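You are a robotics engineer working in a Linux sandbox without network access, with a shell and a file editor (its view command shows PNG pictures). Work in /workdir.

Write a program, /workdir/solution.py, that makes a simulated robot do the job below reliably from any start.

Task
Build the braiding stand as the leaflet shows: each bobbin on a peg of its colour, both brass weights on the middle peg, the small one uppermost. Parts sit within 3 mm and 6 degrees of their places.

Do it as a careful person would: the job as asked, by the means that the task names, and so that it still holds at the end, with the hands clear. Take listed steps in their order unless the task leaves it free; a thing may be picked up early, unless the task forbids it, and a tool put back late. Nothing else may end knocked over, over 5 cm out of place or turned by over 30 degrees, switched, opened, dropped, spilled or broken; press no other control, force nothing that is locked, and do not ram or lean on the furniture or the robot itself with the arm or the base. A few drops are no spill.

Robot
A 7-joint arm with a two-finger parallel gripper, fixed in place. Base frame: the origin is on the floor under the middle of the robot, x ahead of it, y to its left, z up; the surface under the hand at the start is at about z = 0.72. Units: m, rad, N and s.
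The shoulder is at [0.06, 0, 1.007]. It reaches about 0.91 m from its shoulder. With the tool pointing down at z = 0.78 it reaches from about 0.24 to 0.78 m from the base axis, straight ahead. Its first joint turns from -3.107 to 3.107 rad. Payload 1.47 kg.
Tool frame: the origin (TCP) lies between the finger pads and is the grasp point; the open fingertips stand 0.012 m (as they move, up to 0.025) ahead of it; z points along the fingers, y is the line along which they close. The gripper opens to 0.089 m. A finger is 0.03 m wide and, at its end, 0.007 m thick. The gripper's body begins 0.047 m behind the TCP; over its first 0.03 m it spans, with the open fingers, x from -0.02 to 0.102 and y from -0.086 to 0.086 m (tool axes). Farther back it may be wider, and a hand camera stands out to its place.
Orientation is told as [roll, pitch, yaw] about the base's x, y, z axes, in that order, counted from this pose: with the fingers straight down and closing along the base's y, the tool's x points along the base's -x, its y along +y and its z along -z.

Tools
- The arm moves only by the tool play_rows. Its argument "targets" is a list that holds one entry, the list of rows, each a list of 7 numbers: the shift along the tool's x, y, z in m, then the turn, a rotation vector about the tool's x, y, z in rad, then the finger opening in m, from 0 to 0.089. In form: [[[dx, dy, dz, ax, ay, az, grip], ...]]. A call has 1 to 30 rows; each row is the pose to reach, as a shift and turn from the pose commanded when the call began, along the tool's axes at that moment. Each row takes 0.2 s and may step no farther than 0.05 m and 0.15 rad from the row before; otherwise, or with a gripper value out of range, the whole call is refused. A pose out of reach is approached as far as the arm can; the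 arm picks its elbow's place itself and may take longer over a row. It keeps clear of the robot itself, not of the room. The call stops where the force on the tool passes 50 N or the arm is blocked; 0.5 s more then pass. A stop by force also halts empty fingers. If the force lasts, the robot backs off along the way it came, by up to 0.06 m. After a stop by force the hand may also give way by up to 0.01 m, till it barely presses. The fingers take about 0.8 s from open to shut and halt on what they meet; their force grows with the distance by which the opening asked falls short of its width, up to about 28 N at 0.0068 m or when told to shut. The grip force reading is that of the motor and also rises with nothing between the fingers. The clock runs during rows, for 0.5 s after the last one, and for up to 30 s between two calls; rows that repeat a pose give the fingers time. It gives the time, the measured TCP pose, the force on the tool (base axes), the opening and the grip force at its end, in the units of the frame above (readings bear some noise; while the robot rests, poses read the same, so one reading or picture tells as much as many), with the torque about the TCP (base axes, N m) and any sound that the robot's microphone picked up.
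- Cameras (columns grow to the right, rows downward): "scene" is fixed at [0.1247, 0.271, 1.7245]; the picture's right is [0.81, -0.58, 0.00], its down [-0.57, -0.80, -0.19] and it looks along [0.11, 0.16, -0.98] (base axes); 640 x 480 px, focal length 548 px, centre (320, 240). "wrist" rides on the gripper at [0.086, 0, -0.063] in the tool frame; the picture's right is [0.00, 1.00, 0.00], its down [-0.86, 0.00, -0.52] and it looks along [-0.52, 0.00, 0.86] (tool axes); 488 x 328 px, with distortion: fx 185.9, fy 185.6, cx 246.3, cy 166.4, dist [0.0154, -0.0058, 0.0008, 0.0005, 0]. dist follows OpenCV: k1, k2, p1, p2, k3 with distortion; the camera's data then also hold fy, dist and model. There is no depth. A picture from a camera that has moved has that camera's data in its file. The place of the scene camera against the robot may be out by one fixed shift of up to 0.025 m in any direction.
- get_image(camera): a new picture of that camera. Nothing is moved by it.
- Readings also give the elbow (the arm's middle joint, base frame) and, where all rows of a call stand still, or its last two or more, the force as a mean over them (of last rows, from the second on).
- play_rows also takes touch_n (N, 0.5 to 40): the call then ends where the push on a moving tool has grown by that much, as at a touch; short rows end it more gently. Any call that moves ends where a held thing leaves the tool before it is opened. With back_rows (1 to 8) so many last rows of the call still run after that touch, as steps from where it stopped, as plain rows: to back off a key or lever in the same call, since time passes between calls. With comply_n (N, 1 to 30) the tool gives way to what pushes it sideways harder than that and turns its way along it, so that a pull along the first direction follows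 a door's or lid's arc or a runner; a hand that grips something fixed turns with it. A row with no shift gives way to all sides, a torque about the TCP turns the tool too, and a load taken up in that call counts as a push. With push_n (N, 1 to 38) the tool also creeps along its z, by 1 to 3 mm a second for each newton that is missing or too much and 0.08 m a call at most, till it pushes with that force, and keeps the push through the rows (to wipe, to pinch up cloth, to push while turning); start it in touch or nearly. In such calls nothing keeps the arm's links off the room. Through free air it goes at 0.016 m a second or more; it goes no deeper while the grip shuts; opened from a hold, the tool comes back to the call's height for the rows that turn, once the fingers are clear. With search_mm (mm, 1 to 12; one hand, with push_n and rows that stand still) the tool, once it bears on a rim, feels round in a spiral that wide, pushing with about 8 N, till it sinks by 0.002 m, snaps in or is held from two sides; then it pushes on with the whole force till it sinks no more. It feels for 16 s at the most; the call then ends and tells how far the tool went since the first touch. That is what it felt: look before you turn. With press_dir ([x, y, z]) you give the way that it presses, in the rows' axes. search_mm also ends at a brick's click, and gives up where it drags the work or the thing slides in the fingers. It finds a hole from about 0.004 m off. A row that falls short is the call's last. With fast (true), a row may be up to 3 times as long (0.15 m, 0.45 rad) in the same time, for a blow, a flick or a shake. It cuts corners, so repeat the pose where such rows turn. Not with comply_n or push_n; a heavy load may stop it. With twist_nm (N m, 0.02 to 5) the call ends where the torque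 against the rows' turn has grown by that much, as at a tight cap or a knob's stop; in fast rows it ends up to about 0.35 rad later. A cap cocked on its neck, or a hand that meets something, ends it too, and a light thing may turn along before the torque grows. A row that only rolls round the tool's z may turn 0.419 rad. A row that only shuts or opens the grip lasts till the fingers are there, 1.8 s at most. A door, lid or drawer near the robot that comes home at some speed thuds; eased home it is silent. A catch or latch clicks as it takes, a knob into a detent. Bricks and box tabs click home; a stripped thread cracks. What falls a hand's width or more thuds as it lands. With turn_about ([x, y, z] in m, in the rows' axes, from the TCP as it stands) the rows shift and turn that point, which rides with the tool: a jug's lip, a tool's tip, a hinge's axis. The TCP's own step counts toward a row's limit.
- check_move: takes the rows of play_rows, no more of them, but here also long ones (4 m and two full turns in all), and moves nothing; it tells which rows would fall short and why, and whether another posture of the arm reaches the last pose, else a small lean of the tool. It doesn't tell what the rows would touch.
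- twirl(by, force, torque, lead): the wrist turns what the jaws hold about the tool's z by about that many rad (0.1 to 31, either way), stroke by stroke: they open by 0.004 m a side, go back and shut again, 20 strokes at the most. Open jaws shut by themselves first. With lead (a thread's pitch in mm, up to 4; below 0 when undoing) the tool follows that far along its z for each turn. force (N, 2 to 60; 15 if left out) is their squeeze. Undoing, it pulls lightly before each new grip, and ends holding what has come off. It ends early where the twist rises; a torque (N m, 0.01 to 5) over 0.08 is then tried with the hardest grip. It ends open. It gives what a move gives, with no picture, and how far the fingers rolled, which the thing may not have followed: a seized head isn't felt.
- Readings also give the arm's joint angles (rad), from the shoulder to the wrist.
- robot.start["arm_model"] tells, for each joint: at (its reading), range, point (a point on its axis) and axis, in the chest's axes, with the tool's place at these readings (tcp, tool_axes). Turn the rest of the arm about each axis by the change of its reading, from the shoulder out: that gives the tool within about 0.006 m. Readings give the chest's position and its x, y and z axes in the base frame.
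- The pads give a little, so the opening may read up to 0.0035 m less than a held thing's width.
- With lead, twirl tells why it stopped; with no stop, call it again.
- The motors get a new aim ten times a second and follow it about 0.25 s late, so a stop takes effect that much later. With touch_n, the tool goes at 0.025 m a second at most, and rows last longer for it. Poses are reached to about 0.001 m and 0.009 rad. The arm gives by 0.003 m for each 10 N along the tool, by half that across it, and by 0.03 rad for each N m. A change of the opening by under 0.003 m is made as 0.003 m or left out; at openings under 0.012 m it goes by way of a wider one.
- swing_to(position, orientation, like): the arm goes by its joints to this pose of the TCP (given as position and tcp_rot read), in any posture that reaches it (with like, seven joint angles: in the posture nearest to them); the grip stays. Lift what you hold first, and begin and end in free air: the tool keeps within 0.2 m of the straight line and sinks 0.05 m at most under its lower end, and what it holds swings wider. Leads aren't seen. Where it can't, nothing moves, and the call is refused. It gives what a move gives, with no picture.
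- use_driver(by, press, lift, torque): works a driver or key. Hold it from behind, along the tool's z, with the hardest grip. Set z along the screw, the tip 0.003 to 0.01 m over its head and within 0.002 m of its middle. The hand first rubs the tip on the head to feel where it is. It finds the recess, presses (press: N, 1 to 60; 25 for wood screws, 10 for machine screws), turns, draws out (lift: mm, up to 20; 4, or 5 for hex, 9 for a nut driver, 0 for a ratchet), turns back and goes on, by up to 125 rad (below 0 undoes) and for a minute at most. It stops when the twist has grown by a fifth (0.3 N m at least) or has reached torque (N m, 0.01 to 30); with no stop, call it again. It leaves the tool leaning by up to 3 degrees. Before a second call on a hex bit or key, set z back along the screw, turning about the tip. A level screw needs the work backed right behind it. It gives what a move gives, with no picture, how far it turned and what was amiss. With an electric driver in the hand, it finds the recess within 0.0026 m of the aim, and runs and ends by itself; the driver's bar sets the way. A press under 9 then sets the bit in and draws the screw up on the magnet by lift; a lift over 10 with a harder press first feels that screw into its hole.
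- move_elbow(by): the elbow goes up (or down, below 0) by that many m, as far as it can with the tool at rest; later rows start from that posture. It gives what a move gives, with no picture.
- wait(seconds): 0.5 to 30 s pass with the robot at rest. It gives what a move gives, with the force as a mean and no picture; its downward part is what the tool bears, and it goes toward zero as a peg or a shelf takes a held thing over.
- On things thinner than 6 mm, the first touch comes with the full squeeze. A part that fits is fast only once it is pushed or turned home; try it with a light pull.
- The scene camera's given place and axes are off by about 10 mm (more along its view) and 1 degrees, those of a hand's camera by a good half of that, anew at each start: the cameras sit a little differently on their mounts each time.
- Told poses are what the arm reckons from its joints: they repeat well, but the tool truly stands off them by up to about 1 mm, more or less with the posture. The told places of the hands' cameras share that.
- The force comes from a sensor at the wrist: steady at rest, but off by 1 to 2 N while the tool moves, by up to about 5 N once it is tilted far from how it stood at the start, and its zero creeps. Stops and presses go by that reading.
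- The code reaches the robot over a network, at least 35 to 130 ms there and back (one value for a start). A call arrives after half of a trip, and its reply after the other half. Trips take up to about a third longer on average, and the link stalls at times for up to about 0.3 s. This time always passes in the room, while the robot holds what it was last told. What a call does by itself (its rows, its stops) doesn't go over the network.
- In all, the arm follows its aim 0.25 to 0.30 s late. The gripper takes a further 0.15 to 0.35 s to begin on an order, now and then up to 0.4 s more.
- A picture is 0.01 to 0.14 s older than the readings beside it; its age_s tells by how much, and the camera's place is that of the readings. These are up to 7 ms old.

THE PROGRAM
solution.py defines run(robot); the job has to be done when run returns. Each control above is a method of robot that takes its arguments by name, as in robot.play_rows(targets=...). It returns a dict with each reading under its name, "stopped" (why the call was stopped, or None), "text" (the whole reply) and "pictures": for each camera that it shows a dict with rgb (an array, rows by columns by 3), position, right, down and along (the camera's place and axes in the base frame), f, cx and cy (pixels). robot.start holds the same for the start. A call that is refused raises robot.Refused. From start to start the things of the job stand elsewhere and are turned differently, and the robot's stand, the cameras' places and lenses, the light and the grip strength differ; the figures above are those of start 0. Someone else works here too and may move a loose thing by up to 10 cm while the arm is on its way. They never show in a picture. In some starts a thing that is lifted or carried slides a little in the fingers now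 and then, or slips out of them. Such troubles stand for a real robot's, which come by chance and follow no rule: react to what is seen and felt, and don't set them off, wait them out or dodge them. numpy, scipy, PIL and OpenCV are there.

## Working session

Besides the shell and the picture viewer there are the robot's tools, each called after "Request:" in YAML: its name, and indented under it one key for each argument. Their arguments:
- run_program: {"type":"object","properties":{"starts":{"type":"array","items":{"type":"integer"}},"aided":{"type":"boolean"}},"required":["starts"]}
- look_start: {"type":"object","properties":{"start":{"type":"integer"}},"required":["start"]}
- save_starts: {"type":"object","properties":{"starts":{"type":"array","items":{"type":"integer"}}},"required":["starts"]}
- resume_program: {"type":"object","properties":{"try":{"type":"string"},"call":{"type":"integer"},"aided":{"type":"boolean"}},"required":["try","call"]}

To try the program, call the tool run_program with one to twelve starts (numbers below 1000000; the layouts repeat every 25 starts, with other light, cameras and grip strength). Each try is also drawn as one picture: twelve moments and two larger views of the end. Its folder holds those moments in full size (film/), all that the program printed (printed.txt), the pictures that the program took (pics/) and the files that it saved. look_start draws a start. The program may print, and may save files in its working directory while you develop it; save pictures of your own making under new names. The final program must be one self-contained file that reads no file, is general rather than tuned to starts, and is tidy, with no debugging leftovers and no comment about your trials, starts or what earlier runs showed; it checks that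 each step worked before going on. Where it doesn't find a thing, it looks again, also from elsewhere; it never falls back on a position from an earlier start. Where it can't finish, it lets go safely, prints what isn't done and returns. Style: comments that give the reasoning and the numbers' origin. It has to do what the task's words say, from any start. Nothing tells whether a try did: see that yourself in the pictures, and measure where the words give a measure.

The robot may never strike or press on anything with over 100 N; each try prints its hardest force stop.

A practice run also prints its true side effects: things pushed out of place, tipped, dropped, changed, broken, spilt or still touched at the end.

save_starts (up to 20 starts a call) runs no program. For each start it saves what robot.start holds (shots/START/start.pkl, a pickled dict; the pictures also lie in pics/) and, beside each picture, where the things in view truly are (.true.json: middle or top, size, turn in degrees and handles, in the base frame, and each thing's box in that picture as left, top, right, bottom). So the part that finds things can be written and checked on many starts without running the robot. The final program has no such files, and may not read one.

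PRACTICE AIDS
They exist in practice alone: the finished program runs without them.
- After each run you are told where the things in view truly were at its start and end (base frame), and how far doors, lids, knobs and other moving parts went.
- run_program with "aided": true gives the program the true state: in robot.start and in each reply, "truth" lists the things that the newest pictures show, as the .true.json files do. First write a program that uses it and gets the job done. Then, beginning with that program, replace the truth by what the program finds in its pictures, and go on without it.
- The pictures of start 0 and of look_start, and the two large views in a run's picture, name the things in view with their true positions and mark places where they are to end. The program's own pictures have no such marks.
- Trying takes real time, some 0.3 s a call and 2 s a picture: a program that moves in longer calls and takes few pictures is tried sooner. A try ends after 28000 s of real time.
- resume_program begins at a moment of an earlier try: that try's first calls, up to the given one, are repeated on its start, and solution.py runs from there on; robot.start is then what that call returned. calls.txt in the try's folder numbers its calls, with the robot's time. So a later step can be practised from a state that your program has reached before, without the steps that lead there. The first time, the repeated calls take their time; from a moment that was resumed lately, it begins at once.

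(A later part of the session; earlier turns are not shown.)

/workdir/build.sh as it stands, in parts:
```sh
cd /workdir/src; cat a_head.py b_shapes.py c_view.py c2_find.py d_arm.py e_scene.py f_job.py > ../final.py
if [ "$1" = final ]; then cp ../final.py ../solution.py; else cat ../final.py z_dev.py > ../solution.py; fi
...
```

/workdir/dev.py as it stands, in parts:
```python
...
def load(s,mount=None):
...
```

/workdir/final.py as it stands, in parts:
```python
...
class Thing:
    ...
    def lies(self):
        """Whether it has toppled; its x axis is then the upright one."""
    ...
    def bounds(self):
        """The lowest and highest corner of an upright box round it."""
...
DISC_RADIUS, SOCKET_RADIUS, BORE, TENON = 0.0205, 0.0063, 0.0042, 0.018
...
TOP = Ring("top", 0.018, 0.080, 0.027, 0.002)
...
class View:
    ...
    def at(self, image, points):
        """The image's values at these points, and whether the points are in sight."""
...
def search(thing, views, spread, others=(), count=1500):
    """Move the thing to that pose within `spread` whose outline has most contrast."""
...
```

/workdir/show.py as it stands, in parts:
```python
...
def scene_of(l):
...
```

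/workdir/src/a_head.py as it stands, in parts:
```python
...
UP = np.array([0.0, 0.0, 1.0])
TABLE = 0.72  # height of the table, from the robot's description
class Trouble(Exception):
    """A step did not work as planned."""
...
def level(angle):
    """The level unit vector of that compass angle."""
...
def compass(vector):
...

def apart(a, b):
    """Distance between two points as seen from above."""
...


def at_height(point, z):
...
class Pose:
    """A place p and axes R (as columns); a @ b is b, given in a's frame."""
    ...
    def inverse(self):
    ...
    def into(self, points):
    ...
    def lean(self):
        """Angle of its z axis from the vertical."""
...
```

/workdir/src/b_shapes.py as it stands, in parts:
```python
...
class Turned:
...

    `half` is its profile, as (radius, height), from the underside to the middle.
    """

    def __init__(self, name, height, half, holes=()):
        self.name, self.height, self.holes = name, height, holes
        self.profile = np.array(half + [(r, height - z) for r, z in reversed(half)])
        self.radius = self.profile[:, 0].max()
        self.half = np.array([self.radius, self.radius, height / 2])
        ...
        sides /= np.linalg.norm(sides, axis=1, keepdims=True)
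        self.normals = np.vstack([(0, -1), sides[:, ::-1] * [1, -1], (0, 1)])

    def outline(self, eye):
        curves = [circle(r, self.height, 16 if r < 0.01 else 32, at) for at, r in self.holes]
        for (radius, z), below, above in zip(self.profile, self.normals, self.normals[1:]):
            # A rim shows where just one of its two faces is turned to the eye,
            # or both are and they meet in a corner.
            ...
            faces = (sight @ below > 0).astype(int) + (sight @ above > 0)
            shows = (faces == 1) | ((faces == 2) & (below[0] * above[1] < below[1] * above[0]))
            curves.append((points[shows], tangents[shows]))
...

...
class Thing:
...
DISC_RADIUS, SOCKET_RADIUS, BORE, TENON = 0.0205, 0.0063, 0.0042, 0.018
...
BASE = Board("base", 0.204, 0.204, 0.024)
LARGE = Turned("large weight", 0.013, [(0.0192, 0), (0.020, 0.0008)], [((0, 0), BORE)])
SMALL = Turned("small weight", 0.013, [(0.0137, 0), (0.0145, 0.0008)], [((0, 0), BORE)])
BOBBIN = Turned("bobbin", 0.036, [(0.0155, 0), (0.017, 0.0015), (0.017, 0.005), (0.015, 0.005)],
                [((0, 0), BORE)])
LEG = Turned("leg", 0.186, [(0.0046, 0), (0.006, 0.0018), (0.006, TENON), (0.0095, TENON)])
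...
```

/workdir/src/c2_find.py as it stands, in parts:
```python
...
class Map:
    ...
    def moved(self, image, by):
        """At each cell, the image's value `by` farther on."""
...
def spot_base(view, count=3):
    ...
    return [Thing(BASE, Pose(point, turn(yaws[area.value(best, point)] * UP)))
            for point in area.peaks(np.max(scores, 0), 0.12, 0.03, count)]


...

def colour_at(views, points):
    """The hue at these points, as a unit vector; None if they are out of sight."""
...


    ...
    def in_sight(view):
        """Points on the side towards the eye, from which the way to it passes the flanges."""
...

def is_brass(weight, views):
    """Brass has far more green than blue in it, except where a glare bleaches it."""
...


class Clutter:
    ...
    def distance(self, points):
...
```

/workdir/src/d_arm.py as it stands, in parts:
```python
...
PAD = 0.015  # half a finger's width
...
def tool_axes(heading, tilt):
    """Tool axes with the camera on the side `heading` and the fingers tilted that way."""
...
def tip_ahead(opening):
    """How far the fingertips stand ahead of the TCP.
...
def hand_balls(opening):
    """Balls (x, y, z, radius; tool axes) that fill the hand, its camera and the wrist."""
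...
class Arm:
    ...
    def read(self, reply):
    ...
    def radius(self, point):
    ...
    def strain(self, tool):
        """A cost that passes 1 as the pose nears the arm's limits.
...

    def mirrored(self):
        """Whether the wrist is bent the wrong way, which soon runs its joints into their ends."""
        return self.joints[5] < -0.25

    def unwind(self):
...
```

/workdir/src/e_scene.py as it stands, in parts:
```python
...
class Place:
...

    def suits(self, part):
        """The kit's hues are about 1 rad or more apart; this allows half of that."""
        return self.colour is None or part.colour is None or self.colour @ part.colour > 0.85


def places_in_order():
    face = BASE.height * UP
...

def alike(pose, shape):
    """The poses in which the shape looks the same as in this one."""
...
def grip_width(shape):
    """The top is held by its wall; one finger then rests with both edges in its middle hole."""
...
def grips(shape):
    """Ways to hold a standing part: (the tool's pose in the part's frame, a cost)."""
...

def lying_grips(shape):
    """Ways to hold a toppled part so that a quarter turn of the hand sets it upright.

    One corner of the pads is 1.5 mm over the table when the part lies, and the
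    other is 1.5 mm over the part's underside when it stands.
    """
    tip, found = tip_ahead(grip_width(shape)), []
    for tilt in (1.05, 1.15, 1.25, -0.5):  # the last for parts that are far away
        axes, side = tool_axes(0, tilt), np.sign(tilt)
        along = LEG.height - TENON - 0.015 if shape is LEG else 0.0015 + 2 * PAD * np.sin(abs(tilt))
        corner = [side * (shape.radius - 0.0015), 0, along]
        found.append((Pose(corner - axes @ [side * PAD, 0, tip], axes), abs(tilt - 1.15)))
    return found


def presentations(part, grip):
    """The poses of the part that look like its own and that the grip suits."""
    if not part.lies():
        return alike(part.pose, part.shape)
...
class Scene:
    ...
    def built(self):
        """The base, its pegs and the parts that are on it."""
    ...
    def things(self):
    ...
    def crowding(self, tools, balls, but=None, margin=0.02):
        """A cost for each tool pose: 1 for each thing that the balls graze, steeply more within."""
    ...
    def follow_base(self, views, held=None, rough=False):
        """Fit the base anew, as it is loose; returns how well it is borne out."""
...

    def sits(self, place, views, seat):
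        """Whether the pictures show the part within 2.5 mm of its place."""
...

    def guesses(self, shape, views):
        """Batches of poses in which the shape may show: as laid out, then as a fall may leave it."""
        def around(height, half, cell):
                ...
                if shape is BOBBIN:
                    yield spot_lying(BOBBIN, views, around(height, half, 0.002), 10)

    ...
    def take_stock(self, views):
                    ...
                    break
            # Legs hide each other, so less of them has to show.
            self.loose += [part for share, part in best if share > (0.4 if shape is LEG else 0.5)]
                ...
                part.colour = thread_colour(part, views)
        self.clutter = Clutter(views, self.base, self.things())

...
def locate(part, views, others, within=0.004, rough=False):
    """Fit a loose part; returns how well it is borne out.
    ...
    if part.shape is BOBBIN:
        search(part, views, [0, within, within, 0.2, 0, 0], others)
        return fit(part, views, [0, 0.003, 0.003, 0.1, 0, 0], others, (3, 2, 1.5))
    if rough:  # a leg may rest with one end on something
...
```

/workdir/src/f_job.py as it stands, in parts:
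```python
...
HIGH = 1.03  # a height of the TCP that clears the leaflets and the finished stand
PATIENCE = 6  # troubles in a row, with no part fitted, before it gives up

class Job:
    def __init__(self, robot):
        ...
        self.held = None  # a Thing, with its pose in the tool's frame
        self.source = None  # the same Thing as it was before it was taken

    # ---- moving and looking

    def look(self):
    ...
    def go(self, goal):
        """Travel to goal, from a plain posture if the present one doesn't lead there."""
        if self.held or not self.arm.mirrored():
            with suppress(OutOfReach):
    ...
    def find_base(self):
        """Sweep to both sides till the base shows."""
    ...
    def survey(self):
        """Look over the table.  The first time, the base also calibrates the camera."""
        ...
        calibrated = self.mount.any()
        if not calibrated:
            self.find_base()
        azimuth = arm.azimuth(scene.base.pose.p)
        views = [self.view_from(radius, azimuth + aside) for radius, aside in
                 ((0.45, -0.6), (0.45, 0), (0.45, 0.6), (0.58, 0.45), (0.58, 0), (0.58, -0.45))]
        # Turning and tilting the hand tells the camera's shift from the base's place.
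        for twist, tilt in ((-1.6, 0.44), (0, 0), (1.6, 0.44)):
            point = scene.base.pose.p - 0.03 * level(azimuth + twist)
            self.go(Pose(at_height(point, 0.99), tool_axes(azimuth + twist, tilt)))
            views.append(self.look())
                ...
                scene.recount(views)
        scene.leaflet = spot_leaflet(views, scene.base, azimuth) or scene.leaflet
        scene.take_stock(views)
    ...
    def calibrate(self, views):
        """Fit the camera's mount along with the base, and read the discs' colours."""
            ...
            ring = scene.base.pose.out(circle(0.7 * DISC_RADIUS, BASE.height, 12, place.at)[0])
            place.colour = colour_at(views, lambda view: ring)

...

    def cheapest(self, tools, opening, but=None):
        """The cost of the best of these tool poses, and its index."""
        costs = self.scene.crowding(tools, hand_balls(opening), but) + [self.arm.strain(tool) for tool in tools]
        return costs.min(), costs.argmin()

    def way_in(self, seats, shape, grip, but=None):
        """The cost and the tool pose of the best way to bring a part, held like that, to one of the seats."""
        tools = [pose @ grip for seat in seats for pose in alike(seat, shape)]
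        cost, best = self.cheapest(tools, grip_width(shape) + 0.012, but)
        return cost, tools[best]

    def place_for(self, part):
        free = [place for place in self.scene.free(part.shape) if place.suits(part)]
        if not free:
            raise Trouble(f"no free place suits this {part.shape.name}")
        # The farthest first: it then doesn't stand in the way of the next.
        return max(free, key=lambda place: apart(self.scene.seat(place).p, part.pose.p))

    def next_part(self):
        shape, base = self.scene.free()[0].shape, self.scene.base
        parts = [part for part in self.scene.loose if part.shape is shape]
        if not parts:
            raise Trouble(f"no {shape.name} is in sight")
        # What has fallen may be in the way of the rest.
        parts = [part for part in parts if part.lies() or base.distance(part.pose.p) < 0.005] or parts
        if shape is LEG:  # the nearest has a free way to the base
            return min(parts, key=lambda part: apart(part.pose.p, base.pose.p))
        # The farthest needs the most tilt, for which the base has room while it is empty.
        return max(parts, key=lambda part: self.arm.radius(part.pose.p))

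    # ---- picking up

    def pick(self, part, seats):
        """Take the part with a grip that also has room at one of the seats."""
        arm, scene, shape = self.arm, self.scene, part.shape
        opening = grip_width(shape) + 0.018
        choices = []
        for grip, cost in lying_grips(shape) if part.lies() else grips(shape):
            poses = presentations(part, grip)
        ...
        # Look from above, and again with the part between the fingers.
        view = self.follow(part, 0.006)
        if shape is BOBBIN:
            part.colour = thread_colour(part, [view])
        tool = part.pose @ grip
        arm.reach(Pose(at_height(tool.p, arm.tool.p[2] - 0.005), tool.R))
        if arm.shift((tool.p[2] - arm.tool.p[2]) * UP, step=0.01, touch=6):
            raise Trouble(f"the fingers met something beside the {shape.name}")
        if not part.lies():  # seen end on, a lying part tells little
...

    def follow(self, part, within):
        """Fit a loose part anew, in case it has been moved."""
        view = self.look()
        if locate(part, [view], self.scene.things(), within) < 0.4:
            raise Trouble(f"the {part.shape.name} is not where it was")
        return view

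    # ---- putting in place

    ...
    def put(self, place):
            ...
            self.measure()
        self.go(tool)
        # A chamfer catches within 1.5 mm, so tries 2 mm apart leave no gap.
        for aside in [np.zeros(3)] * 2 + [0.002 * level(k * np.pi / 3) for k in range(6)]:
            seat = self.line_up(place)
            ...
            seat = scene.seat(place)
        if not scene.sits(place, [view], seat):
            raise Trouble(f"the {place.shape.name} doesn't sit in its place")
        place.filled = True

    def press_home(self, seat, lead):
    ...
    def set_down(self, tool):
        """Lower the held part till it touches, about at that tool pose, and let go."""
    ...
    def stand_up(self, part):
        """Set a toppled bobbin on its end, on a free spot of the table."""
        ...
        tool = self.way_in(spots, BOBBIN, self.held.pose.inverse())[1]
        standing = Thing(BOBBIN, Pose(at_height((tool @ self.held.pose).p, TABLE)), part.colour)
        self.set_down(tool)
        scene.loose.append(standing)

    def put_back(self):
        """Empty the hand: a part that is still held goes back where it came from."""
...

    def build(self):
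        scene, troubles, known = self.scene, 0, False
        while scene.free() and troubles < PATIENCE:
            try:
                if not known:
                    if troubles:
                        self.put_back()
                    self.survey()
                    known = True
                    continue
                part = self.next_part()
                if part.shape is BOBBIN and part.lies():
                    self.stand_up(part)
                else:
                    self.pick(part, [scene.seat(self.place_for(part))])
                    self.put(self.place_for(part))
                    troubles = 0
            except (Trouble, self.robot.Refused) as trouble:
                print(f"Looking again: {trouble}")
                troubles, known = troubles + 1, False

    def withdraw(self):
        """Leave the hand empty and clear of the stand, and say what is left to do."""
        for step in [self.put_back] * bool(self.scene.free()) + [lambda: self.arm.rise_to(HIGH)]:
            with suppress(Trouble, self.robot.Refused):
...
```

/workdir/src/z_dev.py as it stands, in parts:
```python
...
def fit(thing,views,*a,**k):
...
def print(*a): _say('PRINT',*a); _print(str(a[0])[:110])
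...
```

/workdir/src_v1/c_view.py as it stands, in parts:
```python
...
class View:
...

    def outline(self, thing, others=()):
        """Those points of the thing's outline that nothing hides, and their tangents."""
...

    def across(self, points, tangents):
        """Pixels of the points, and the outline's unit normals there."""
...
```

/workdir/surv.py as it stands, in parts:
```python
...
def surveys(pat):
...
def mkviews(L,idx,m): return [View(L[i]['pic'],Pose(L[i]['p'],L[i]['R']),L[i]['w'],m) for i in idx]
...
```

```bash
cd /workdir && cat > t28.py <<'E'
import re,glob,sys,numpy as np
for r in sorted(glob.glob('runs/%s_*'%sys.argv[1])):
    o=[];q6=[]
    for l in open(r+'/dev.txt'):
        m=re.search(r'travel<(\w+).*? \[([-\d., ]+)\] F.* q \[([-\d., ]+)\]',l)
        if m:
            p=eval(m[2]);q=eval(m[3]); o.append((q[0]-np.arctan2(p[1],p[0]-60)+np.pi)%(2*np.pi)-np.pi); q6.append(q[5])
        m=re.search(r'q6 ([-\d.]+)',l)
        if m: q6.append(float(m[1]))
    print(r[5:],'minq6',min(q6),' '.join('%.1f'%x for x in o[::4]))
E
python t28.py 016
```

```text
016_start10 minq6 0.04 -0.5 -0.7 -0.6 -2.0 -1.6 -2.8 -2.7 -1.9 -2.9 -2.4 -2.4 -2.3 -2.2 -2.0 -2.8 -2.4 -1.8 -2.4 -2.6 -2.2 -2.4 -2.3 -2.3
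016_start11 minq6 0.12 0.1 -0.1 0.2 0.8 2.0 2.2 1.3 1.7 0.4 0.2 -0.1 -0.6 -0.4 -0.8 -0.6 -2.3 -1.8
016_start14 minq6 0.07 0.0 -0.2 -0.1 -0.8 -2.7 -2.3 -1.0 -1.6 -0.8 -1.2 -1.1 -0.8 -1.5 -0.6 -0.4 -0.4 -0.7 -0.4 -0.1 -0.4 -1.2 -0.1 -0.2 -0.1
016_start15 minq6 0.09 0.1 -0.1 0.1 1.0 -0.0 0.4 -0.6 -0.9 0.1 0.6 0.0 -0.0 -0.0 0.1
016_start19 minq6 0.08 -0.1 -0.0 0.1 1.3 0.1 0.6 1.1 1.9 2.0 1.3 1.1 2.4 2.4 2.1
016_start20 minq6 0.08 -0.4 -0.1 0.1 -0.3 0.7 0.6 1.4 0.9 2.5 2.5 1.0 0.0 0.0 -0.0
016_start21 minq6 0.24 -0.3 -0.3 -0.1 -0.2 0.1 -0.1 0.1 -0.3 -0.2 -0.6 -1.0 -1.2 -2.1 -2.2 -2.6 -2.1
016_start9 minq6 0.16 -0.3 0.2 -0.0 0.7 0.5 0.5 0.8 2.6 2.6 1.5 2.1 2.3 0.5 0.5 2.6 2.1 0.9 0.6 0.7 1.2 0.9 1.5 1.1 1.5 1.5 1.4 1.1 1.7 0.6 0.6 0.8
```

```bash
cd /workdir && cat t18.py | head -30; cat > t29.py <<'E'
import re,glob,sys,pickle,numpy as np
from scipy.spatial.transform import Rotation as Ro
s=pickle.load(open('shots/0/start.pkl','rb')); M=s['arm_model']; c=np.array(s['chest position'])
def elbow(q):
    p=np.array(s['elbow'])-c
    for k in (2,1,0): p=M['point'][k]+Ro.from_rotvec(np.array(M['axis'][k])*(q[k]-M['at'][k])).apply(p-M['point'][k])
    return p+c
for r in sorted(glob.glob('runs/%s_*'%sys.argv[1])):
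    o=[]
    for l in open(r+'/dev.txt'):
        m=re.search(r'(#\d+).*travel<(\S+) \[([-\d., ]+)\] F.* q \[([-\d., ]+)\]',l)
        if m:
            p=eval(m[3]);q=eval(m[4]); e=elbow(q); az=np.arctan2(p[1],p[0]-60)
            o.append((round(e[2],2),round(-(e[0]-.06)*np.sin(az)+e[1]*np.cos(az),2),round(np.hypot(p[1],p[0]-60)/1e3,2),m[1],m[2][:8]))
    print(r[5:],[tuple(map(str,x)) for x in sorted(o)[:3]],'max side',max(abs(x[1]) for x in o))
E
python t29.py 016 | tr -d "'"; python t18.py 016 | head -30
```

```text
import re,glob,numpy as np
out=[]
for r in sorted(glob.glob('runs/01[34]_*')):
    if 'start11' in r: continue
    t0=0; q=None; lastpick=False
    for ln in open(r+'/dev.txt'):
        if 'STOCK' in ln: lastpick=True
        m=re.match(r' *([\d.]+) #(\d+) (\d+) (\S+) \[(.*?)\] F \[(.*?)\]',ln)
        if m:
            t=float(m[1]); n=int(m[3]); p=np.array(eval(m[5]))/1e3; F=np.array(eval(m[6])); ex=t-t0-.2*n-.7
            mq=re.search(r' q (\[.*?\])',ln); q0=q
            if mq: q=np.array(eval(mq[1]))
            kind=m[4].split('<')
            if q0 is not None and not lastpick and kind[0] in('reach','go','shift') and 'press_home' not in m[4] and not(kind[0]=='shift' and kind[1] in('pick','put_back')) and ex>(.45 if kind[0]!='go' else .9):
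                out.append((r[9:],m[2],m[4][:14],n,round(ex,1),'r',round(np.hypot(p[0]-.06,p[1]),2),'z',round(p[2],2),'F',round(np.hypot(*F[:2]),1),q0.tolist(),q.tolist() if mq else ''))
            t0=t; lastpick=False
print(len(out))
for o in out[:60]: print(*o)
016_start10 [(1.13, 0.08, 0.75, #77, pick), (1.14, 0.12, 0.69, #93, pick), (1.17, 0.19, 0.59, #141, pick)] max side 0.2
016_start11 [(1.09, -0.15, 0.72, #77, pick), (1.13, -0.25, 0.5, #84, put), (1.13, -0.1, 0.73, #58, pick)] max side 0.25
016_start14 [(1.06, -0.25, 0.63, #301, set_down), (1.07, 0.28, 0.32, #128, view_fro), (1.15, 0.2, 0.32, #130, view_fro)] max side 0.28
016_start15 [(1.25, -0.12, 0.33, #184, put), (1.25, 0.08, 0.53, #22, pick), (1.26, -0.13, 0.32, #185, put)] max side 0.13
016_start19 [(1.14, 0.26, 0.34, #168, put), (1.17, 0.15, 0.65, #75, pick), (1.17, 0.21, 0.56, #91, pick)] max side 0.26
016_start20 [(0.9, 0.25, 0.28, #193, pick), (1.17, -0.2, 0.24, #46, pick), (1.18, -0.24, 0.39, #81, survey)] max side 0.25
016_start21 [(1.14, -0.22, 0.54, #153, survey), (1.18, -0.07, 0.7, #58, pick), (1.22, 0.02, 0.64, #78, pick)] max side 0.22
016_start9 [(0.93, -0.2, 0.72, #177, set_down), (0.94, -0.22, 0.72, #148, set_down), (1.1, -0.28, 0.39, #331, survey)] max side 0.28
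14
start1 192 go<pick 14 1.0 r 0.32 z 0.81 F 0.3 [-0.7, -0.9, 1.7, 2.5, 0.7, 0.7, 1.1] [-0.4, -0.4, 0.8, 3.0, -0.2, 0.2, 1.1]
start2 252 reach<line_up< 3 0.9 r 0.38 z 0.91 F 0.6 [0.0, -0.5, 0.0, 2.8, 0.0, 0.5, -0.0] 
start24 222 reach<pick 1 1.3 r 0.41 z 0.8 F 1.2 [-0.5, -0.0, 1.7, 2.8, 0.2, -0.0, -0.1] 
start24 256 shift<release< 6 0.7 r 0.55 z 0.94 F 1.0 [-1.1, -0.2, 1.9, 2.2, 0.5, 0.5, -0.4] 
start3 233 reach<pick 1 0.8 r 0.56 z 0.89 F 0.2 [-0.5, 0.1, 1.0, 2.1, -0.2, 0.5, 0.1] 
start14 18 reach<pick 1 0.8 r 0.31 z 0.8 F 0.3 [0.5, -0.4, 0.9, 3.0, -0.1, 0.2, 1.1] 
start14 182 reach<pick 1 1.6 r 0.4 z 0.8 F 0.1 [-0.7, -0.0, 1.2, 2.8, 0.3, -0.1, -0.2] 
start15 200 reach<line_up< 3 0.7 r 0.41 z 0.81 F 0.4 [0.2, -0.1, 0.3, 2.8, 0.1, 0.0, -0.0] 
start15 243 reach<line_up< 3 0.5 r 0.41 z 0.8 F 0.4 [0.3, -0.1, 0.2, 2.8, 0.1, -0.0, -0.0] 
start15 299 go<pick 30 1.0 r 0.24 z 0.8 F 0.0 [2.4, 0.6, -2.2, 2.9, 1.3, 0.8, -2.0] [2.2, 1.7, -1.6, 2.9, 1.2, 1.5, 1.0]
start16 173 reach<pick 1 0.7 r 0.39 z 0.8 F 1.1 [-0.2, -0.1, -0.6, 2.8, 0.1, -0.1, -0.2] 
start5 17 reach<pick 1 1.3 r 0.33 z 0.8 F 0.6 [0.5, -0.3, 0.9, 3.0, 0.0, 0.0, 0.7] 
start8 184 go<pick 14 1.5 r 0.34 z 0.8 F 0.4 [0.1, -0.1, 1.0, 2.8, 0.7, 0.0, -0.6] [0.6, -0.2, -0.2, 2.9, -1.2, 0.2, 1.5]
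start9 183 shift<release< 6 0.7 r 0.37 z 0.82 F 0.8 [-0.4, -0.2, 0.1, 2.9, -0.2, 0.0, 0.2] 
```

```bash
cd /workdir && cp -r src src_v2 && python - <<'E'
import re
def sub(f,a,b,n=1):
    s=open('src/'+f).read(); assert s.count(a)==n,(f,a,s.count(a)); open('src/'+f,'w').write(s.replace(a,b))
# sharp rims
sub('b_shapes.py','''    `half` is its profile, as (radius, height), from the underside to the middle.
    """

    def __init__(self, name, height, half, holes=()):
        self.name, self.height, self.holes = name, height, holes
''','''    `half` is its profile, as (radius, height), from the underside to the middle.
    With `sharp`, the rims of its ends also show where both their faces are in sight.
    """

    def __init__(self, name, height, half, holes=(), sharp=False):
        self.name, self.height, self.holes = name, height, holes
''')
sub('b_shapes.py','''(0, 1)])

    def outline''','''(0, 1)])
        below, above = self.normals[:-1].T, self.normals[1:].T
        self.corners = below[0] * above[1] < below[1] * above[0]  # the hollow ones
        self.corners[[1, -2]] |= sharp

    def outline''')
sub('b_shapes.py','''        for (radius, z), below, above in zip(self.profile, self.normals, self.normals[1:]):
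''','''        for (radius, z), corner, below, above in zip(self.profile, self.corners, self.normals, self.normals[1:]):
''')
sub('b_shapes.py','''((faces == 2) & (below[0] * above[1] < below[1] * above[0]))''','''((faces == 2) & corner)''')
sub('b_shapes.py','''(0.020, 0.0008)], [((0, 0), BORE)])''','''(0.020, 0.0008)], [((0, 0), BORE)], sharp=True)''')
sub('b_shapes.py','''(0.0145, 0.0008)], [((0, 0), BORE)])''','''(0.0145, 0.0008)], [((0, 0), BORE)], sharp=True)''')
sub('b_shapes.py','''                [((0, 0), BORE)])
LEG''','''                [((0, 0), BORE)], sharp=True)
LEG''')
# colour
s=open('src/c2_find.py').read()
a=s.index('def colour_at'); b=s.index('def is_brass')
s=s[:a]+'''def colour_at(sights):
    """The hue, as a unit vector, at the points of these (view, points) pairs; None if all are out of sight."""
    hues = [hue[seen] for hue, seen in (view.at(view.hue, points) for view, points in sights) if seen.any()]
    if not hues:
        return None
    hue = np.median(np.vstack(hues), 0)
    return hue / np.linalg.norm(hue)


def thread_colour(bobbin, views):
    """Read where the band of thread between the flanges shows widest; a narrow one blurs into the wood."""
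    bands = []
    for view in views:
        eye = bobbin.pose.into(view.camera.p) - BOBBIN.half * UP
        out = np.hypot(*eye[:2]) - 0.015
        hidden = 0.002 * abs(eye[2]) / max(out, 1e-4)  # by the nearer flange
        pixels = (0.026 - hidden) * max(out, 0) * view.focal[0] / (eye @ eye)
        middle = BOBBIN.half[2] - np.sign(eye[2]) * hidden / 2
        points = bobbin.pose.out([0.015 * level(compass(eye) + a) + middle * UP for a in (-0.3, 0, 0.3)])
        if pixels > 3 and view.at(view.clear, points)[1].all():
            bands.append((pixels, view, points))
    return colour_at((view, points) for _, view, points in sorted(bands, key=lambda band: -band[0])[:5])


'''+s[b:]
open('src/c2_find.py','w').write(s)
sub('f_job.py','''colour_at(views, lambda view: ring)''','''colour_at((view, ring) for view in views)''')
E
cat > t30.py <<'E'
from surv import *
def ang(h): return np.degrees(np.arctan2(h@np.array([0,1,-1])/2**.5, h@np.array([2,-1,-1])/6**.5))
res={}
for r,g,L,m in surveys('01[46]_*'):
    if len(g)<6: continue
    views=mkviews(L,g[:9],m)
    for t in truth_of(L,g[:9],'bobbin'):
        if t['tilt']>5: continue
        b=Thing(BOBBIN,Pose(np.array(t['centre'])-.018*UP)); c=thread_colour(b,views)
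        res.setdefault((t['name'].split()[0],t['centre'][2]>.75),[]).append(np.nan if c is None else round(ang(c)))
for k,v in sorted(res.items()):
    v=np.array(v); w=np.sort(v[~np.isnan(v)]); print(k,len(v),np.isnan(v).sum(),w[:6],w[-6:])
E
python t30.py
```

```text
('blue', False) 90 0 [-152 -152 -152 -152 -152 -152] [-147 -147 -147 -147 -144 -144]
('blue', True) 59 0 [-151 -151 -151 -151 -150 -150] [-139 -139 -138  -93  -78  -29]
('green', False) 100 0 [ 98 109 109 110 110 112] [140 140 140 141 142 143]
('green', True) 61 0 [76 79 79 80 90 96] [132 132 132 133 134 138]
('red', False) 99 6 [-1.  0.  0.  0.  0.  0.] [ 9.  9.  9.  9.  9. 10.]
('red', True) 61 0 [1 2 2 3 3 3] [11 11 11 13 13 13]
('yellow', False) 95 3 [48. 48. 49. 49. 49. 49.] [54. 54. 54. 54. 54. 55.]
('yellow', True) 68 0 [46 46 47 47 47 47] [52 52 52 53 53 53]
```

```bash
cd /workdir && cat > ed.py <<'E'
def sub(f,a,b,n=1):
    s=open('/workdir/src/'+f).read(); assert s.count(a)==n,(f,a,s.count(a)); open('/workdir/src/'+f,'w').write(s.replace(a,b))
def between(f,a,b,new):
    s=open('/workdir/src/'+f).read(); i=s.index(a); j=s.index(b,i); open('/workdir/src/'+f,'w').write(s[:i]+new+s[j:])
E
python - <<'E'
from ed import *
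between('c_view.py','    def outline(self, thing','    def across','''    def in_sight(self, points, others, own=None):
        """Whether none of the others hides each of these points, which lie on `own`."""
        seen = self.at(self.clear, points)[1]
        sight = self.camera.p - points
        sight /= np.linalg.norm(sight, axis=1, keepdims=True)
        for other in others:
            # Follow the lines of sight through the heights that the other fills.
            low, high = other.bounds()
            ends = np.maximum(([low[2], high[2]] - points[:, 2:]) / np.maximum(sight[:, 2:], 0.1), 0.003)
            first, last = (points + sight * ends[:, [k]] for k in (0, 1))
            near = seen & (np.maximum(first, last) > low).all(1) & (np.minimum(first, last) < high).all(1)
            if near.any():
                gaps = other.distance(np.linspace(first[near], last[near], 24)).min(0)
                seen[near] = gaps > (-0.0007 if other is own else 0.001)
        return seen

    def outline(self, thing, others=()):
        """Those points of the thing's outline that nothing hides, and their tangents."""
        points, tangents = thing.shape.outline(thing.pose.into(self.camera.p))
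        seen = self.in_sight(thing.pose.out(points), {thing, *others}, thing)
        return points[seen], tangents[seen]

''')
sub('c2_find.py','def thread_colour(bobbin, views):','def thread_colour(bobbin, views, others):')
sub('c2_find.py','''        if pixels > 3 and view.at(view.clear, points)[1].all():''','''        if pixels > 3 and view.in_sight(points, set(others) - {bobbin}).all():''')
E
cat > t30.py <<'E'
from surv import *
def ang(h): return np.degrees(np.arctan2(h@np.array([0,1,-1])/2**.5, h@np.array([2,-1,-1])/6**.5))
res={}
for r,g,L,m in surveys('01[46]_*'):
    if len(g)<6: continue
    views=mkviews(L,g[:9],m); sc=scene_of(L[min(g[-1]+1,len(L)-1)])
    for t in truth_of(L,g[:9],'bobbin'):
        if t['tilt']>5: continue
        b=Thing(BOBBIN,Pose(np.array(t['centre'])-.018*UP)); c=thread_colour(b,views,[x for x in sc.things() if x.distance(b.middle())>.002])
        res.setdefault((t['name'].split()[0],t['centre'][2]>.75),[]).append(np.nan if c is None else round(ang(c)))
        if c is None and t['centre'][2]<.75 or c is not None and 60<ang(c)<100: print(r,g[0],len(g),t['centre'],t['name'],c is not None and ang(c))
for k,v in sorted(res.items()):
    v=np.array(v); w=np.sort(v[~np.isnan(v)]); print(k,len(v),np.isnan(v).sum(),w[:6],w[-6:])
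E
python t30.py
```

```text
014_start11 19 12 [0.704, 0.322, 0.738] red braiding bobbin False
014_start11 19 12 [0.615, 0.031, 0.738] red braiding bobbin False
014_start11 19 12 [0.477, 0.01, 0.738] yellow braiding bobbin False
014_start11 19 12 [0.492, 0.164, 0.738] blue braiding bobbin False
014_start11 33 12 [0.704, 0.322, 0.738] red braiding bobbin False
014_start11 74 12 [0.704, 0.322, 0.738] red braiding bobbin False
014_start11 74 12 [0.477, 0.01, 0.738] yellow braiding bobbin False
014_start11 74 12 [0.492, 0.164, 0.738] blue braiding bobbin False
014_start11 88 12 [0.704, 0.322, 0.738] red braiding bobbin False
014_start14 114 12 [0.294, 0.407, 0.762] green braiding bobbin 98.16600615939713
014_start15 57 6 [0.291, -0.139, 0.738] red braiding bobbin False
014_start15 57 6 [0.366, -0.045, 0.738] yellow braiding bobbin False
014_start15 88 12 [0.411, 0.207, 0.762] green braiding bobbin 98.81525470098055
014_start15 100 12 [0.471, 0.204, 0.762] green braiding bobbin 78.89789694234472
014_start15 100 12 [0.411, 0.207, 0.762] green braiding bobbin 99.69369024603351
014_start15 112 12 [0.471, 0.204, 0.762] green braiding bobbin 75.89754983111543
014_start15 112 12 [0.411, 0.207, 0.762] green braiding bobbin 97.015442641364
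014_start15 124 12 [0.471, 0.204, 0.762] green braiding bobbin 80.15268716225009
014_start15 124 12 [0.411, 0.207, 0.762] green braiding bobbin 98.0316622459677
014_start15 136 12 [0.471, 0.204, 0.762] green braiding bobbin 79.3015972126252
014_start15 136 12 [0.411, 0.207, 0.762] green braiding bobbin 97.58115346951917
014_start16 28 6 [0.496, 0.048, 0.762] green braiding bobbin 89.57449699867048
014_start7 2 6 [0.379, -0.167, 0.738] green braiding bobbin 97.50519368837546
016_start21 30 12 [0.271, 0.414, 0.762] green braiding bobbin 95.61511657047974
016_start21 42 12 [0.271, 0.414, 0.762] green braiding bobbin 95.81616093207472
016_start21 54 12 [0.271, 0.414, 0.762] green braiding bobbin 96.1451269877836
016_start21 66 9 [0.271, 0.414, 0.762] green braiding bobbin 97.78883645579039
('blue', False) 90 2 [-152. -152. -152. -152. -152. -152.] [-147. -147. -147. -147. -144. -144.]
('blue', True) 59 0 [-151 -151 -151 -151 -150 -150] [-142 -140 -137 -123 -106  -62]
('green', False) 100 0 [ 98 109 109 110 110 112] [140 140 140 141 142 143]
('green', True) 61 0 [76 79 79 80 90 96] [132 132 132 133 134 138]
('red', False) 99 6 [-1.  0.  0.  0.  0.  0.] [ 9.  9.  9.  9.  9. 10.]
('red', True) 61 0 [1 2 2 3 3 3] [11 11 11 13 13 14]
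('yellow', False) 95 3 [48. 48. 49. 49. 49. 49.] [54. 54. 54. 54. 54. 55.]
('yellow', True) 68 0 [44 45 46 47 47 47] [52 52 52 53 53 53]
```

```bash
cd /workdir && python - <<'E'
from ed import *
sub('a_head.py','''def apart(a, b):''','''def angle_between(a, b):
    return float(np.arctan2(np.linalg.norm(np.cross(a, b)), a @ b))


def apart(a, b):''')
between('c2_find.py','def colour_at','def thread_colour','''def colour_at(sights):
    """The hue at the points of these (view, points) pairs; None if all are out of sight."""
    hues = [hue[seen] for hue, seen in (view.at(view.hue, points) for view, points in sights) if seen.any()]
    return np.median(np.vstack(hues), 0) if hues else None


''')
between('e_scene.py','    def suits','def places_in_order','''    def suits(self, part):
        """The discs' hues are 0.8 rad or more apart, or else the same."""
        return self.colour is None or angle_between(self.colour, part.colour) < 0.3


''')
between('e_scene.py','    def sits','    def guesses','''    def sits(self, shape, views, seat):
        """Whether the pictures show such a part within 2.5 mm of that seat."""
        part = Thing(shape, seat)
        # Only the top is large enough for its height to be told from one picture.
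        spread = [0.002, 0.002, 0.003, 0.02, 0.02, 0.02] if shape is TOP else [0.002, 0.002, 0, 0, 0, 0]
        share = fit(part, views, spread, self.built())
        return share > 0.42 and np.linalg.norm(part.pose.p - seat.p) < 0.0025 and part.pose.lean() < 0.04

    def free(self, shape=None):
        return [place for place in self.places if not place.filled and shape in (None, place.shape)]

    def name_colour(self, bobbin, views):
        """Give it the hue of the disc that its thread is most like; returns whether the thread shows."""
        seen = thread_colour(bobbin, views, self.things())
        if seen is not None:  # stray light shifts a strong hue less than a weak one
            bobbin.colour = min((place.colour for place in self.places if place.shape is BOBBIN),
                                key=lambda disc: angle_between(disc, seen) * np.linalg.norm(disc))
        return seen is not None

''')
sub('e_scene.py','''area.peaks''','''area.peaks''',0)
sub('e_scene.py','around(height, half, 0.002), 10)','around(height, half, 0.002), count)')
between('e_scene.py','            # Legs hide each other','        self.clutter = Clutter','''            # Legs hide each other and a lying part has weak edges, so less of them has to show.
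            self.loose += [part for share, part in best if share > (0.4 if shape is LEG or part.lies() else 0.5)]
        self.loose = [part for part in self.loose if part.shape is not BOBBIN or self.name_colour(part, views)]
''')
sub('e_scene.py','''        search(part, views, [0, within, within, 0.2, 0, 0], others)
''','''        search(part, views, [0, 0.012 if rough else within, within, 0.25, 0, 0], others, count=2500)
''')
# end grips
between('e_scene.py','def lying_grips','def presentations','''def lying_grips(shape):
    """Ways to hold a toppled part so that a quarter turn of the hand sets it upright.

    One corner of the pads is 1.5 mm over the table when the part lies, and the
    other is 1.5 mm over the part's underside when it stands.
    """
    tip, found = tip_ahead(grip_width(shape)), []
    for tilt in (1.05, 1.15, 1.25, -0.5):  # the last for parts that are far away
        axes, side = tool_axes(0, tilt), np.sign(tilt)
        along = LEG.height - TENON - 0.015 if shape is LEG else 0.0015 + 2 * PAD * np.sin(abs(tilt))
        corner = [side * (shape.radius - 0.0015), 0, along]
        found.append((Pose(corner - axes @ [side * PAD, 0, tip], axes), abs(tilt - 1.15)))
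    if shape is BOBBIN:  # if its sides are hemmed in, it is first carried out by its ends
        found += [(LYING.inverse() @ grip, cost + 2.5) for grip, cost in grips(BOBBIN)]
    return found


''')
sub('e_scene.py','''def alike(pose, shape):''','''# A bobbin that lies on the origin, its axis along y.
LYING = Pose([0, -BOBBIN.half[2], BOBBIN.radius], [[0, 1, 0], [0, 0, 1], [1, 0, 0]])


def alike(pose, shape):''')
# arm
sub('d_arm.py','''    def mirrored(self):
        """Whether the wrist is bent the wrong way, which soon runs its joints into their ends."""
        return self.joints[5] < -0.25
''','''    def wound_up(self):
        """Whether the wrist is bent the wrong way or the first joint is near its end."""
        return self.joints[5] < -0.25 or abs(self.joints[0]) > 2.9
''')
sub('f_job.py','self.arm.mirrored()','self.arm.wound_up()')
# job
sub('f_job.py','''        self.source = None  # the same Thing as it was before it was taken
''','''        self.source = None  # the same Thing as it was before it was taken
        self.unsure = None  # a place that a part was brought over, but not yet seen in
        self.snags = []  # grips at which the fingers met something
''')
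between('f_job.py','        if not calibrated:\n            self.calibrate','        scene.leaflet = spot','''        if not calibrated:
            self.calibrate(views)
        elif scene.follow_base(views) < 0.5:
            self.find_base()
            scene.follow_base(views, rough=True)
        if self.unsure:  # a part that slipped over its place may have fallen home
            self.unsure.filled = scene.sits(self.unsure.shape, views, scene.seat(self.unsure))
            self.unsure = None
''')
between('f_job.py','    def cheapest','    def place_for','''    def cheapest(self, tools, opening, but=None):
        """The cost of the best of these tool poses, and its index."""
        costs = self.scene.crowding(tools, hand_balls(opening), but) + [self.arm.strain(tool) for tool in tools]
        for snag in self.snags:
            costs += [3 * (np.linalg.norm(tool.p - snag.p) < 0.02 and abs(tool.R[:, 1] @ snag.R[:, 1]) > 0.85)
                      for tool in tools]
        return costs.min(), costs.argmin()

    def way_in(self, seats, shape, grip, but=None):
        """The cost and the tool pose of the best way to bring a part, held like that, to one of the seats."""
        if abs(grip.R[2, 1]) > 0.9:  # held by its ends, a bobbin stays lying
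            grip = LYING @ grip
        tools = [pose @ grip for seat in seats for pose in alike(seat, shape)]
        cost, best = self.cheapest(tools, grip_width(shape) + 0.012, but)
        return cost, tools[best]

''')
between('f_job.py','    def next_part','    # ---- picking','''    def next_part(self):
        shape, base = self.scene.free()[0].shape, self.scene.base

        def rank(part):
            if base.distance(part.middle()) < 0.02:  # it has fallen onto the base, where it is in the way
                return 0, 0.0
            if shape is LEG:  # a toppled one needs room at its socket; the nearest has a free way there
                return 2 - part.lies(), apart(part.pose.p, base.pose.p)
            # A toppled bobbin needs room where it lies.  The farthest needs the
            # most tilt, for which the base has room while it is empty.
            return 2 + part.lies(), -self.arm.radius(part.pose.p)

        parts = [part for part in self.scene.loose if part.shape is shape]
        if shape is BOBBIN:
            parts = [part for part in parts if any(place.suits(part) for place in self.scene.free(BOBBIN))]
        if not parts:
            raise Trouble(f"no {shape.name} is in sight")
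        return min(parts, key=rank)

''')
between('f_job.py','    def place_for','    def next_part','''    def place_for(self, part):
        """The farthest that suits it: that then doesn't stand in the way of the next."""
        return max((place for place in self.scene.free(part.shape) if place.suits(part)),
                   key=lambda place: apart(self.scene.seat(place).p, part.pose.p))

''')
sub('f_job.py','''        view = self.follow(part, 0.006)
        if shape is BOBBIN:
            part.colour = thread_colour(part, [view])
''','''        self.follow(part, 0.006)
''')
sub('f_job.py','''            raise Trouble(f"the fingers met something beside''','''            self.snags.append(tool)
            raise Trouble(f"the fingers met something beside''')
between('f_job.py','    def follow(self','    # ---- putting','''    def follow(self, part, within):
        """Fit a loose part anew, in case it has been moved."""
        if locate(part, [self.look()], self.scene.things(), within) < 0.35:
            raise Trouble(f"the {part.shape.name} is not where it was")

''')
sub('f_job.py','''        self.go(tool)
        # A chamfer''','''        self.go(tool)
        self.unsure = place
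        # A chamfer''')
sub('f_job.py','''        if not scene.sits(place, [view], seat):
            raise Trouble(f"the {place.shape.name} doesn't sit in its place")
        place.filled = True
''','''        if not scene.sits(place.shape, [view], seat):
            raise Trouble(f"the {place.shape.name} doesn't sit in its place")
        place.filled, self.unsure = True, None
''')
sub('f_job.py','''        standing = Thing(BOBBIN, Pose(at_height((tool @ self.held.pose).p, TABLE)), part.colour)
        self.set_down(tool)
        scene.loose.append(standing)
''','''        part = replace(part, pose=tool @ self.held.pose)
        self.set_down(tool)
        scene.loose.append(part)
''')
sub('f_job.py','''PATIENCE = 6  # troubles in a row, with no part fitted, before it gives up''','''PATIENCE = 8  # setbacks in a row, with no part fitted, before it gives up''')
between('f_job.py','    def build','    def withdraw','''    def build(self):
        scene, setbacks, known = self.scene, 0, False
        while scene.free() and setbacks < PATIENCE:
            try:
                if not known:
                    if setbacks:
                        self.put_back()
                    self.survey()
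                    known = True
                    continue
                part = self.next_part()
                if part.shape is BOBBIN and part.lies():
                    self.stand_up(part)
                    setbacks += 1
                else:
                    place = self.place_for(part)
                    self.pick(part, [scene.seat(place)])
                    self.put(place)
                    setbacks = 0
            except (Trouble, self.robot.Refused) as trouble:
                print(f"Looking again: {trouble}")
                setbacks, known = setbacks + 1, False

''')
E
sh build.sh; cat > t31.py <<'E'
from surv import *
import dev
# false and true shares of sits() in surveys
res={}
for r,g,L,m in surveys('01[46]_*'):
    if len(g)<9 or '014_start11' in r: continue
    views=mkviews(L,g[:9],m); l=L[min(g[-1]+1,len(L)-1)]; sc=scene_of(l); sc.follow_base(views)
    for k,pl in enumerate(sc.places):
        if k>1 and not sc.places[1].filled or k==1 and not sc.places[0].filled: continue
        if k==0 and sc.places[1].filled or k<2 and sc.places[2].filled and k==0: continue
        if k>=10 and not all(p.filled for p in sc.places[:10]): continue
        seat=sc.seat(pl); there=any(np.linalg.norm(t['centre']-seat.out(pl.shape.half*UP))<.003 for t in truth_of(L,g[:9],''))
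        f=pl.filled; pl.filled=False
        s=fit(Thing(pl.shape,seat),views,[.002,.002,0,0,0,0],sc.built()); pl.filled=f
        res.setdefault((pl.shape.name,there),[]).append(round(s,2))
for k,v in sorted(res.items()): v=sorted(v); print(k,len(v),v[:5],v[-5:])
E
python t31.py
```

```text
('bobbin', False) 132 [0.19, 0.2, 0.2, 0.2, 0.2] [0.28, 0.28, 0.28, 0.3, 0.32]
('bobbin', True) 204 [0.51, 0.52, 0.52, 0.52, 0.53] [0.75, 0.76, 0.77, 0.77, 0.79]
('large weight', False) 9 [0.1, 0.1, 0.11, 0.12, 0.14] [0.14, 0.15, 0.16, 0.16, 0.16]
('large weight', True) 4 [0.64, 0.77, 0.77, 0.79] [0.64, 0.77, 0.77, 0.79]
('small weight', False) 4 [0.19, 0.21, 0.23, 0.28] [0.19, 0.21, 0.23, 0.28]
('small weight', True) 42 [0.49, 0.49, 0.49, 0.49, 0.49] [0.58, 0.58, 0.58, 0.59, 0.59]
```

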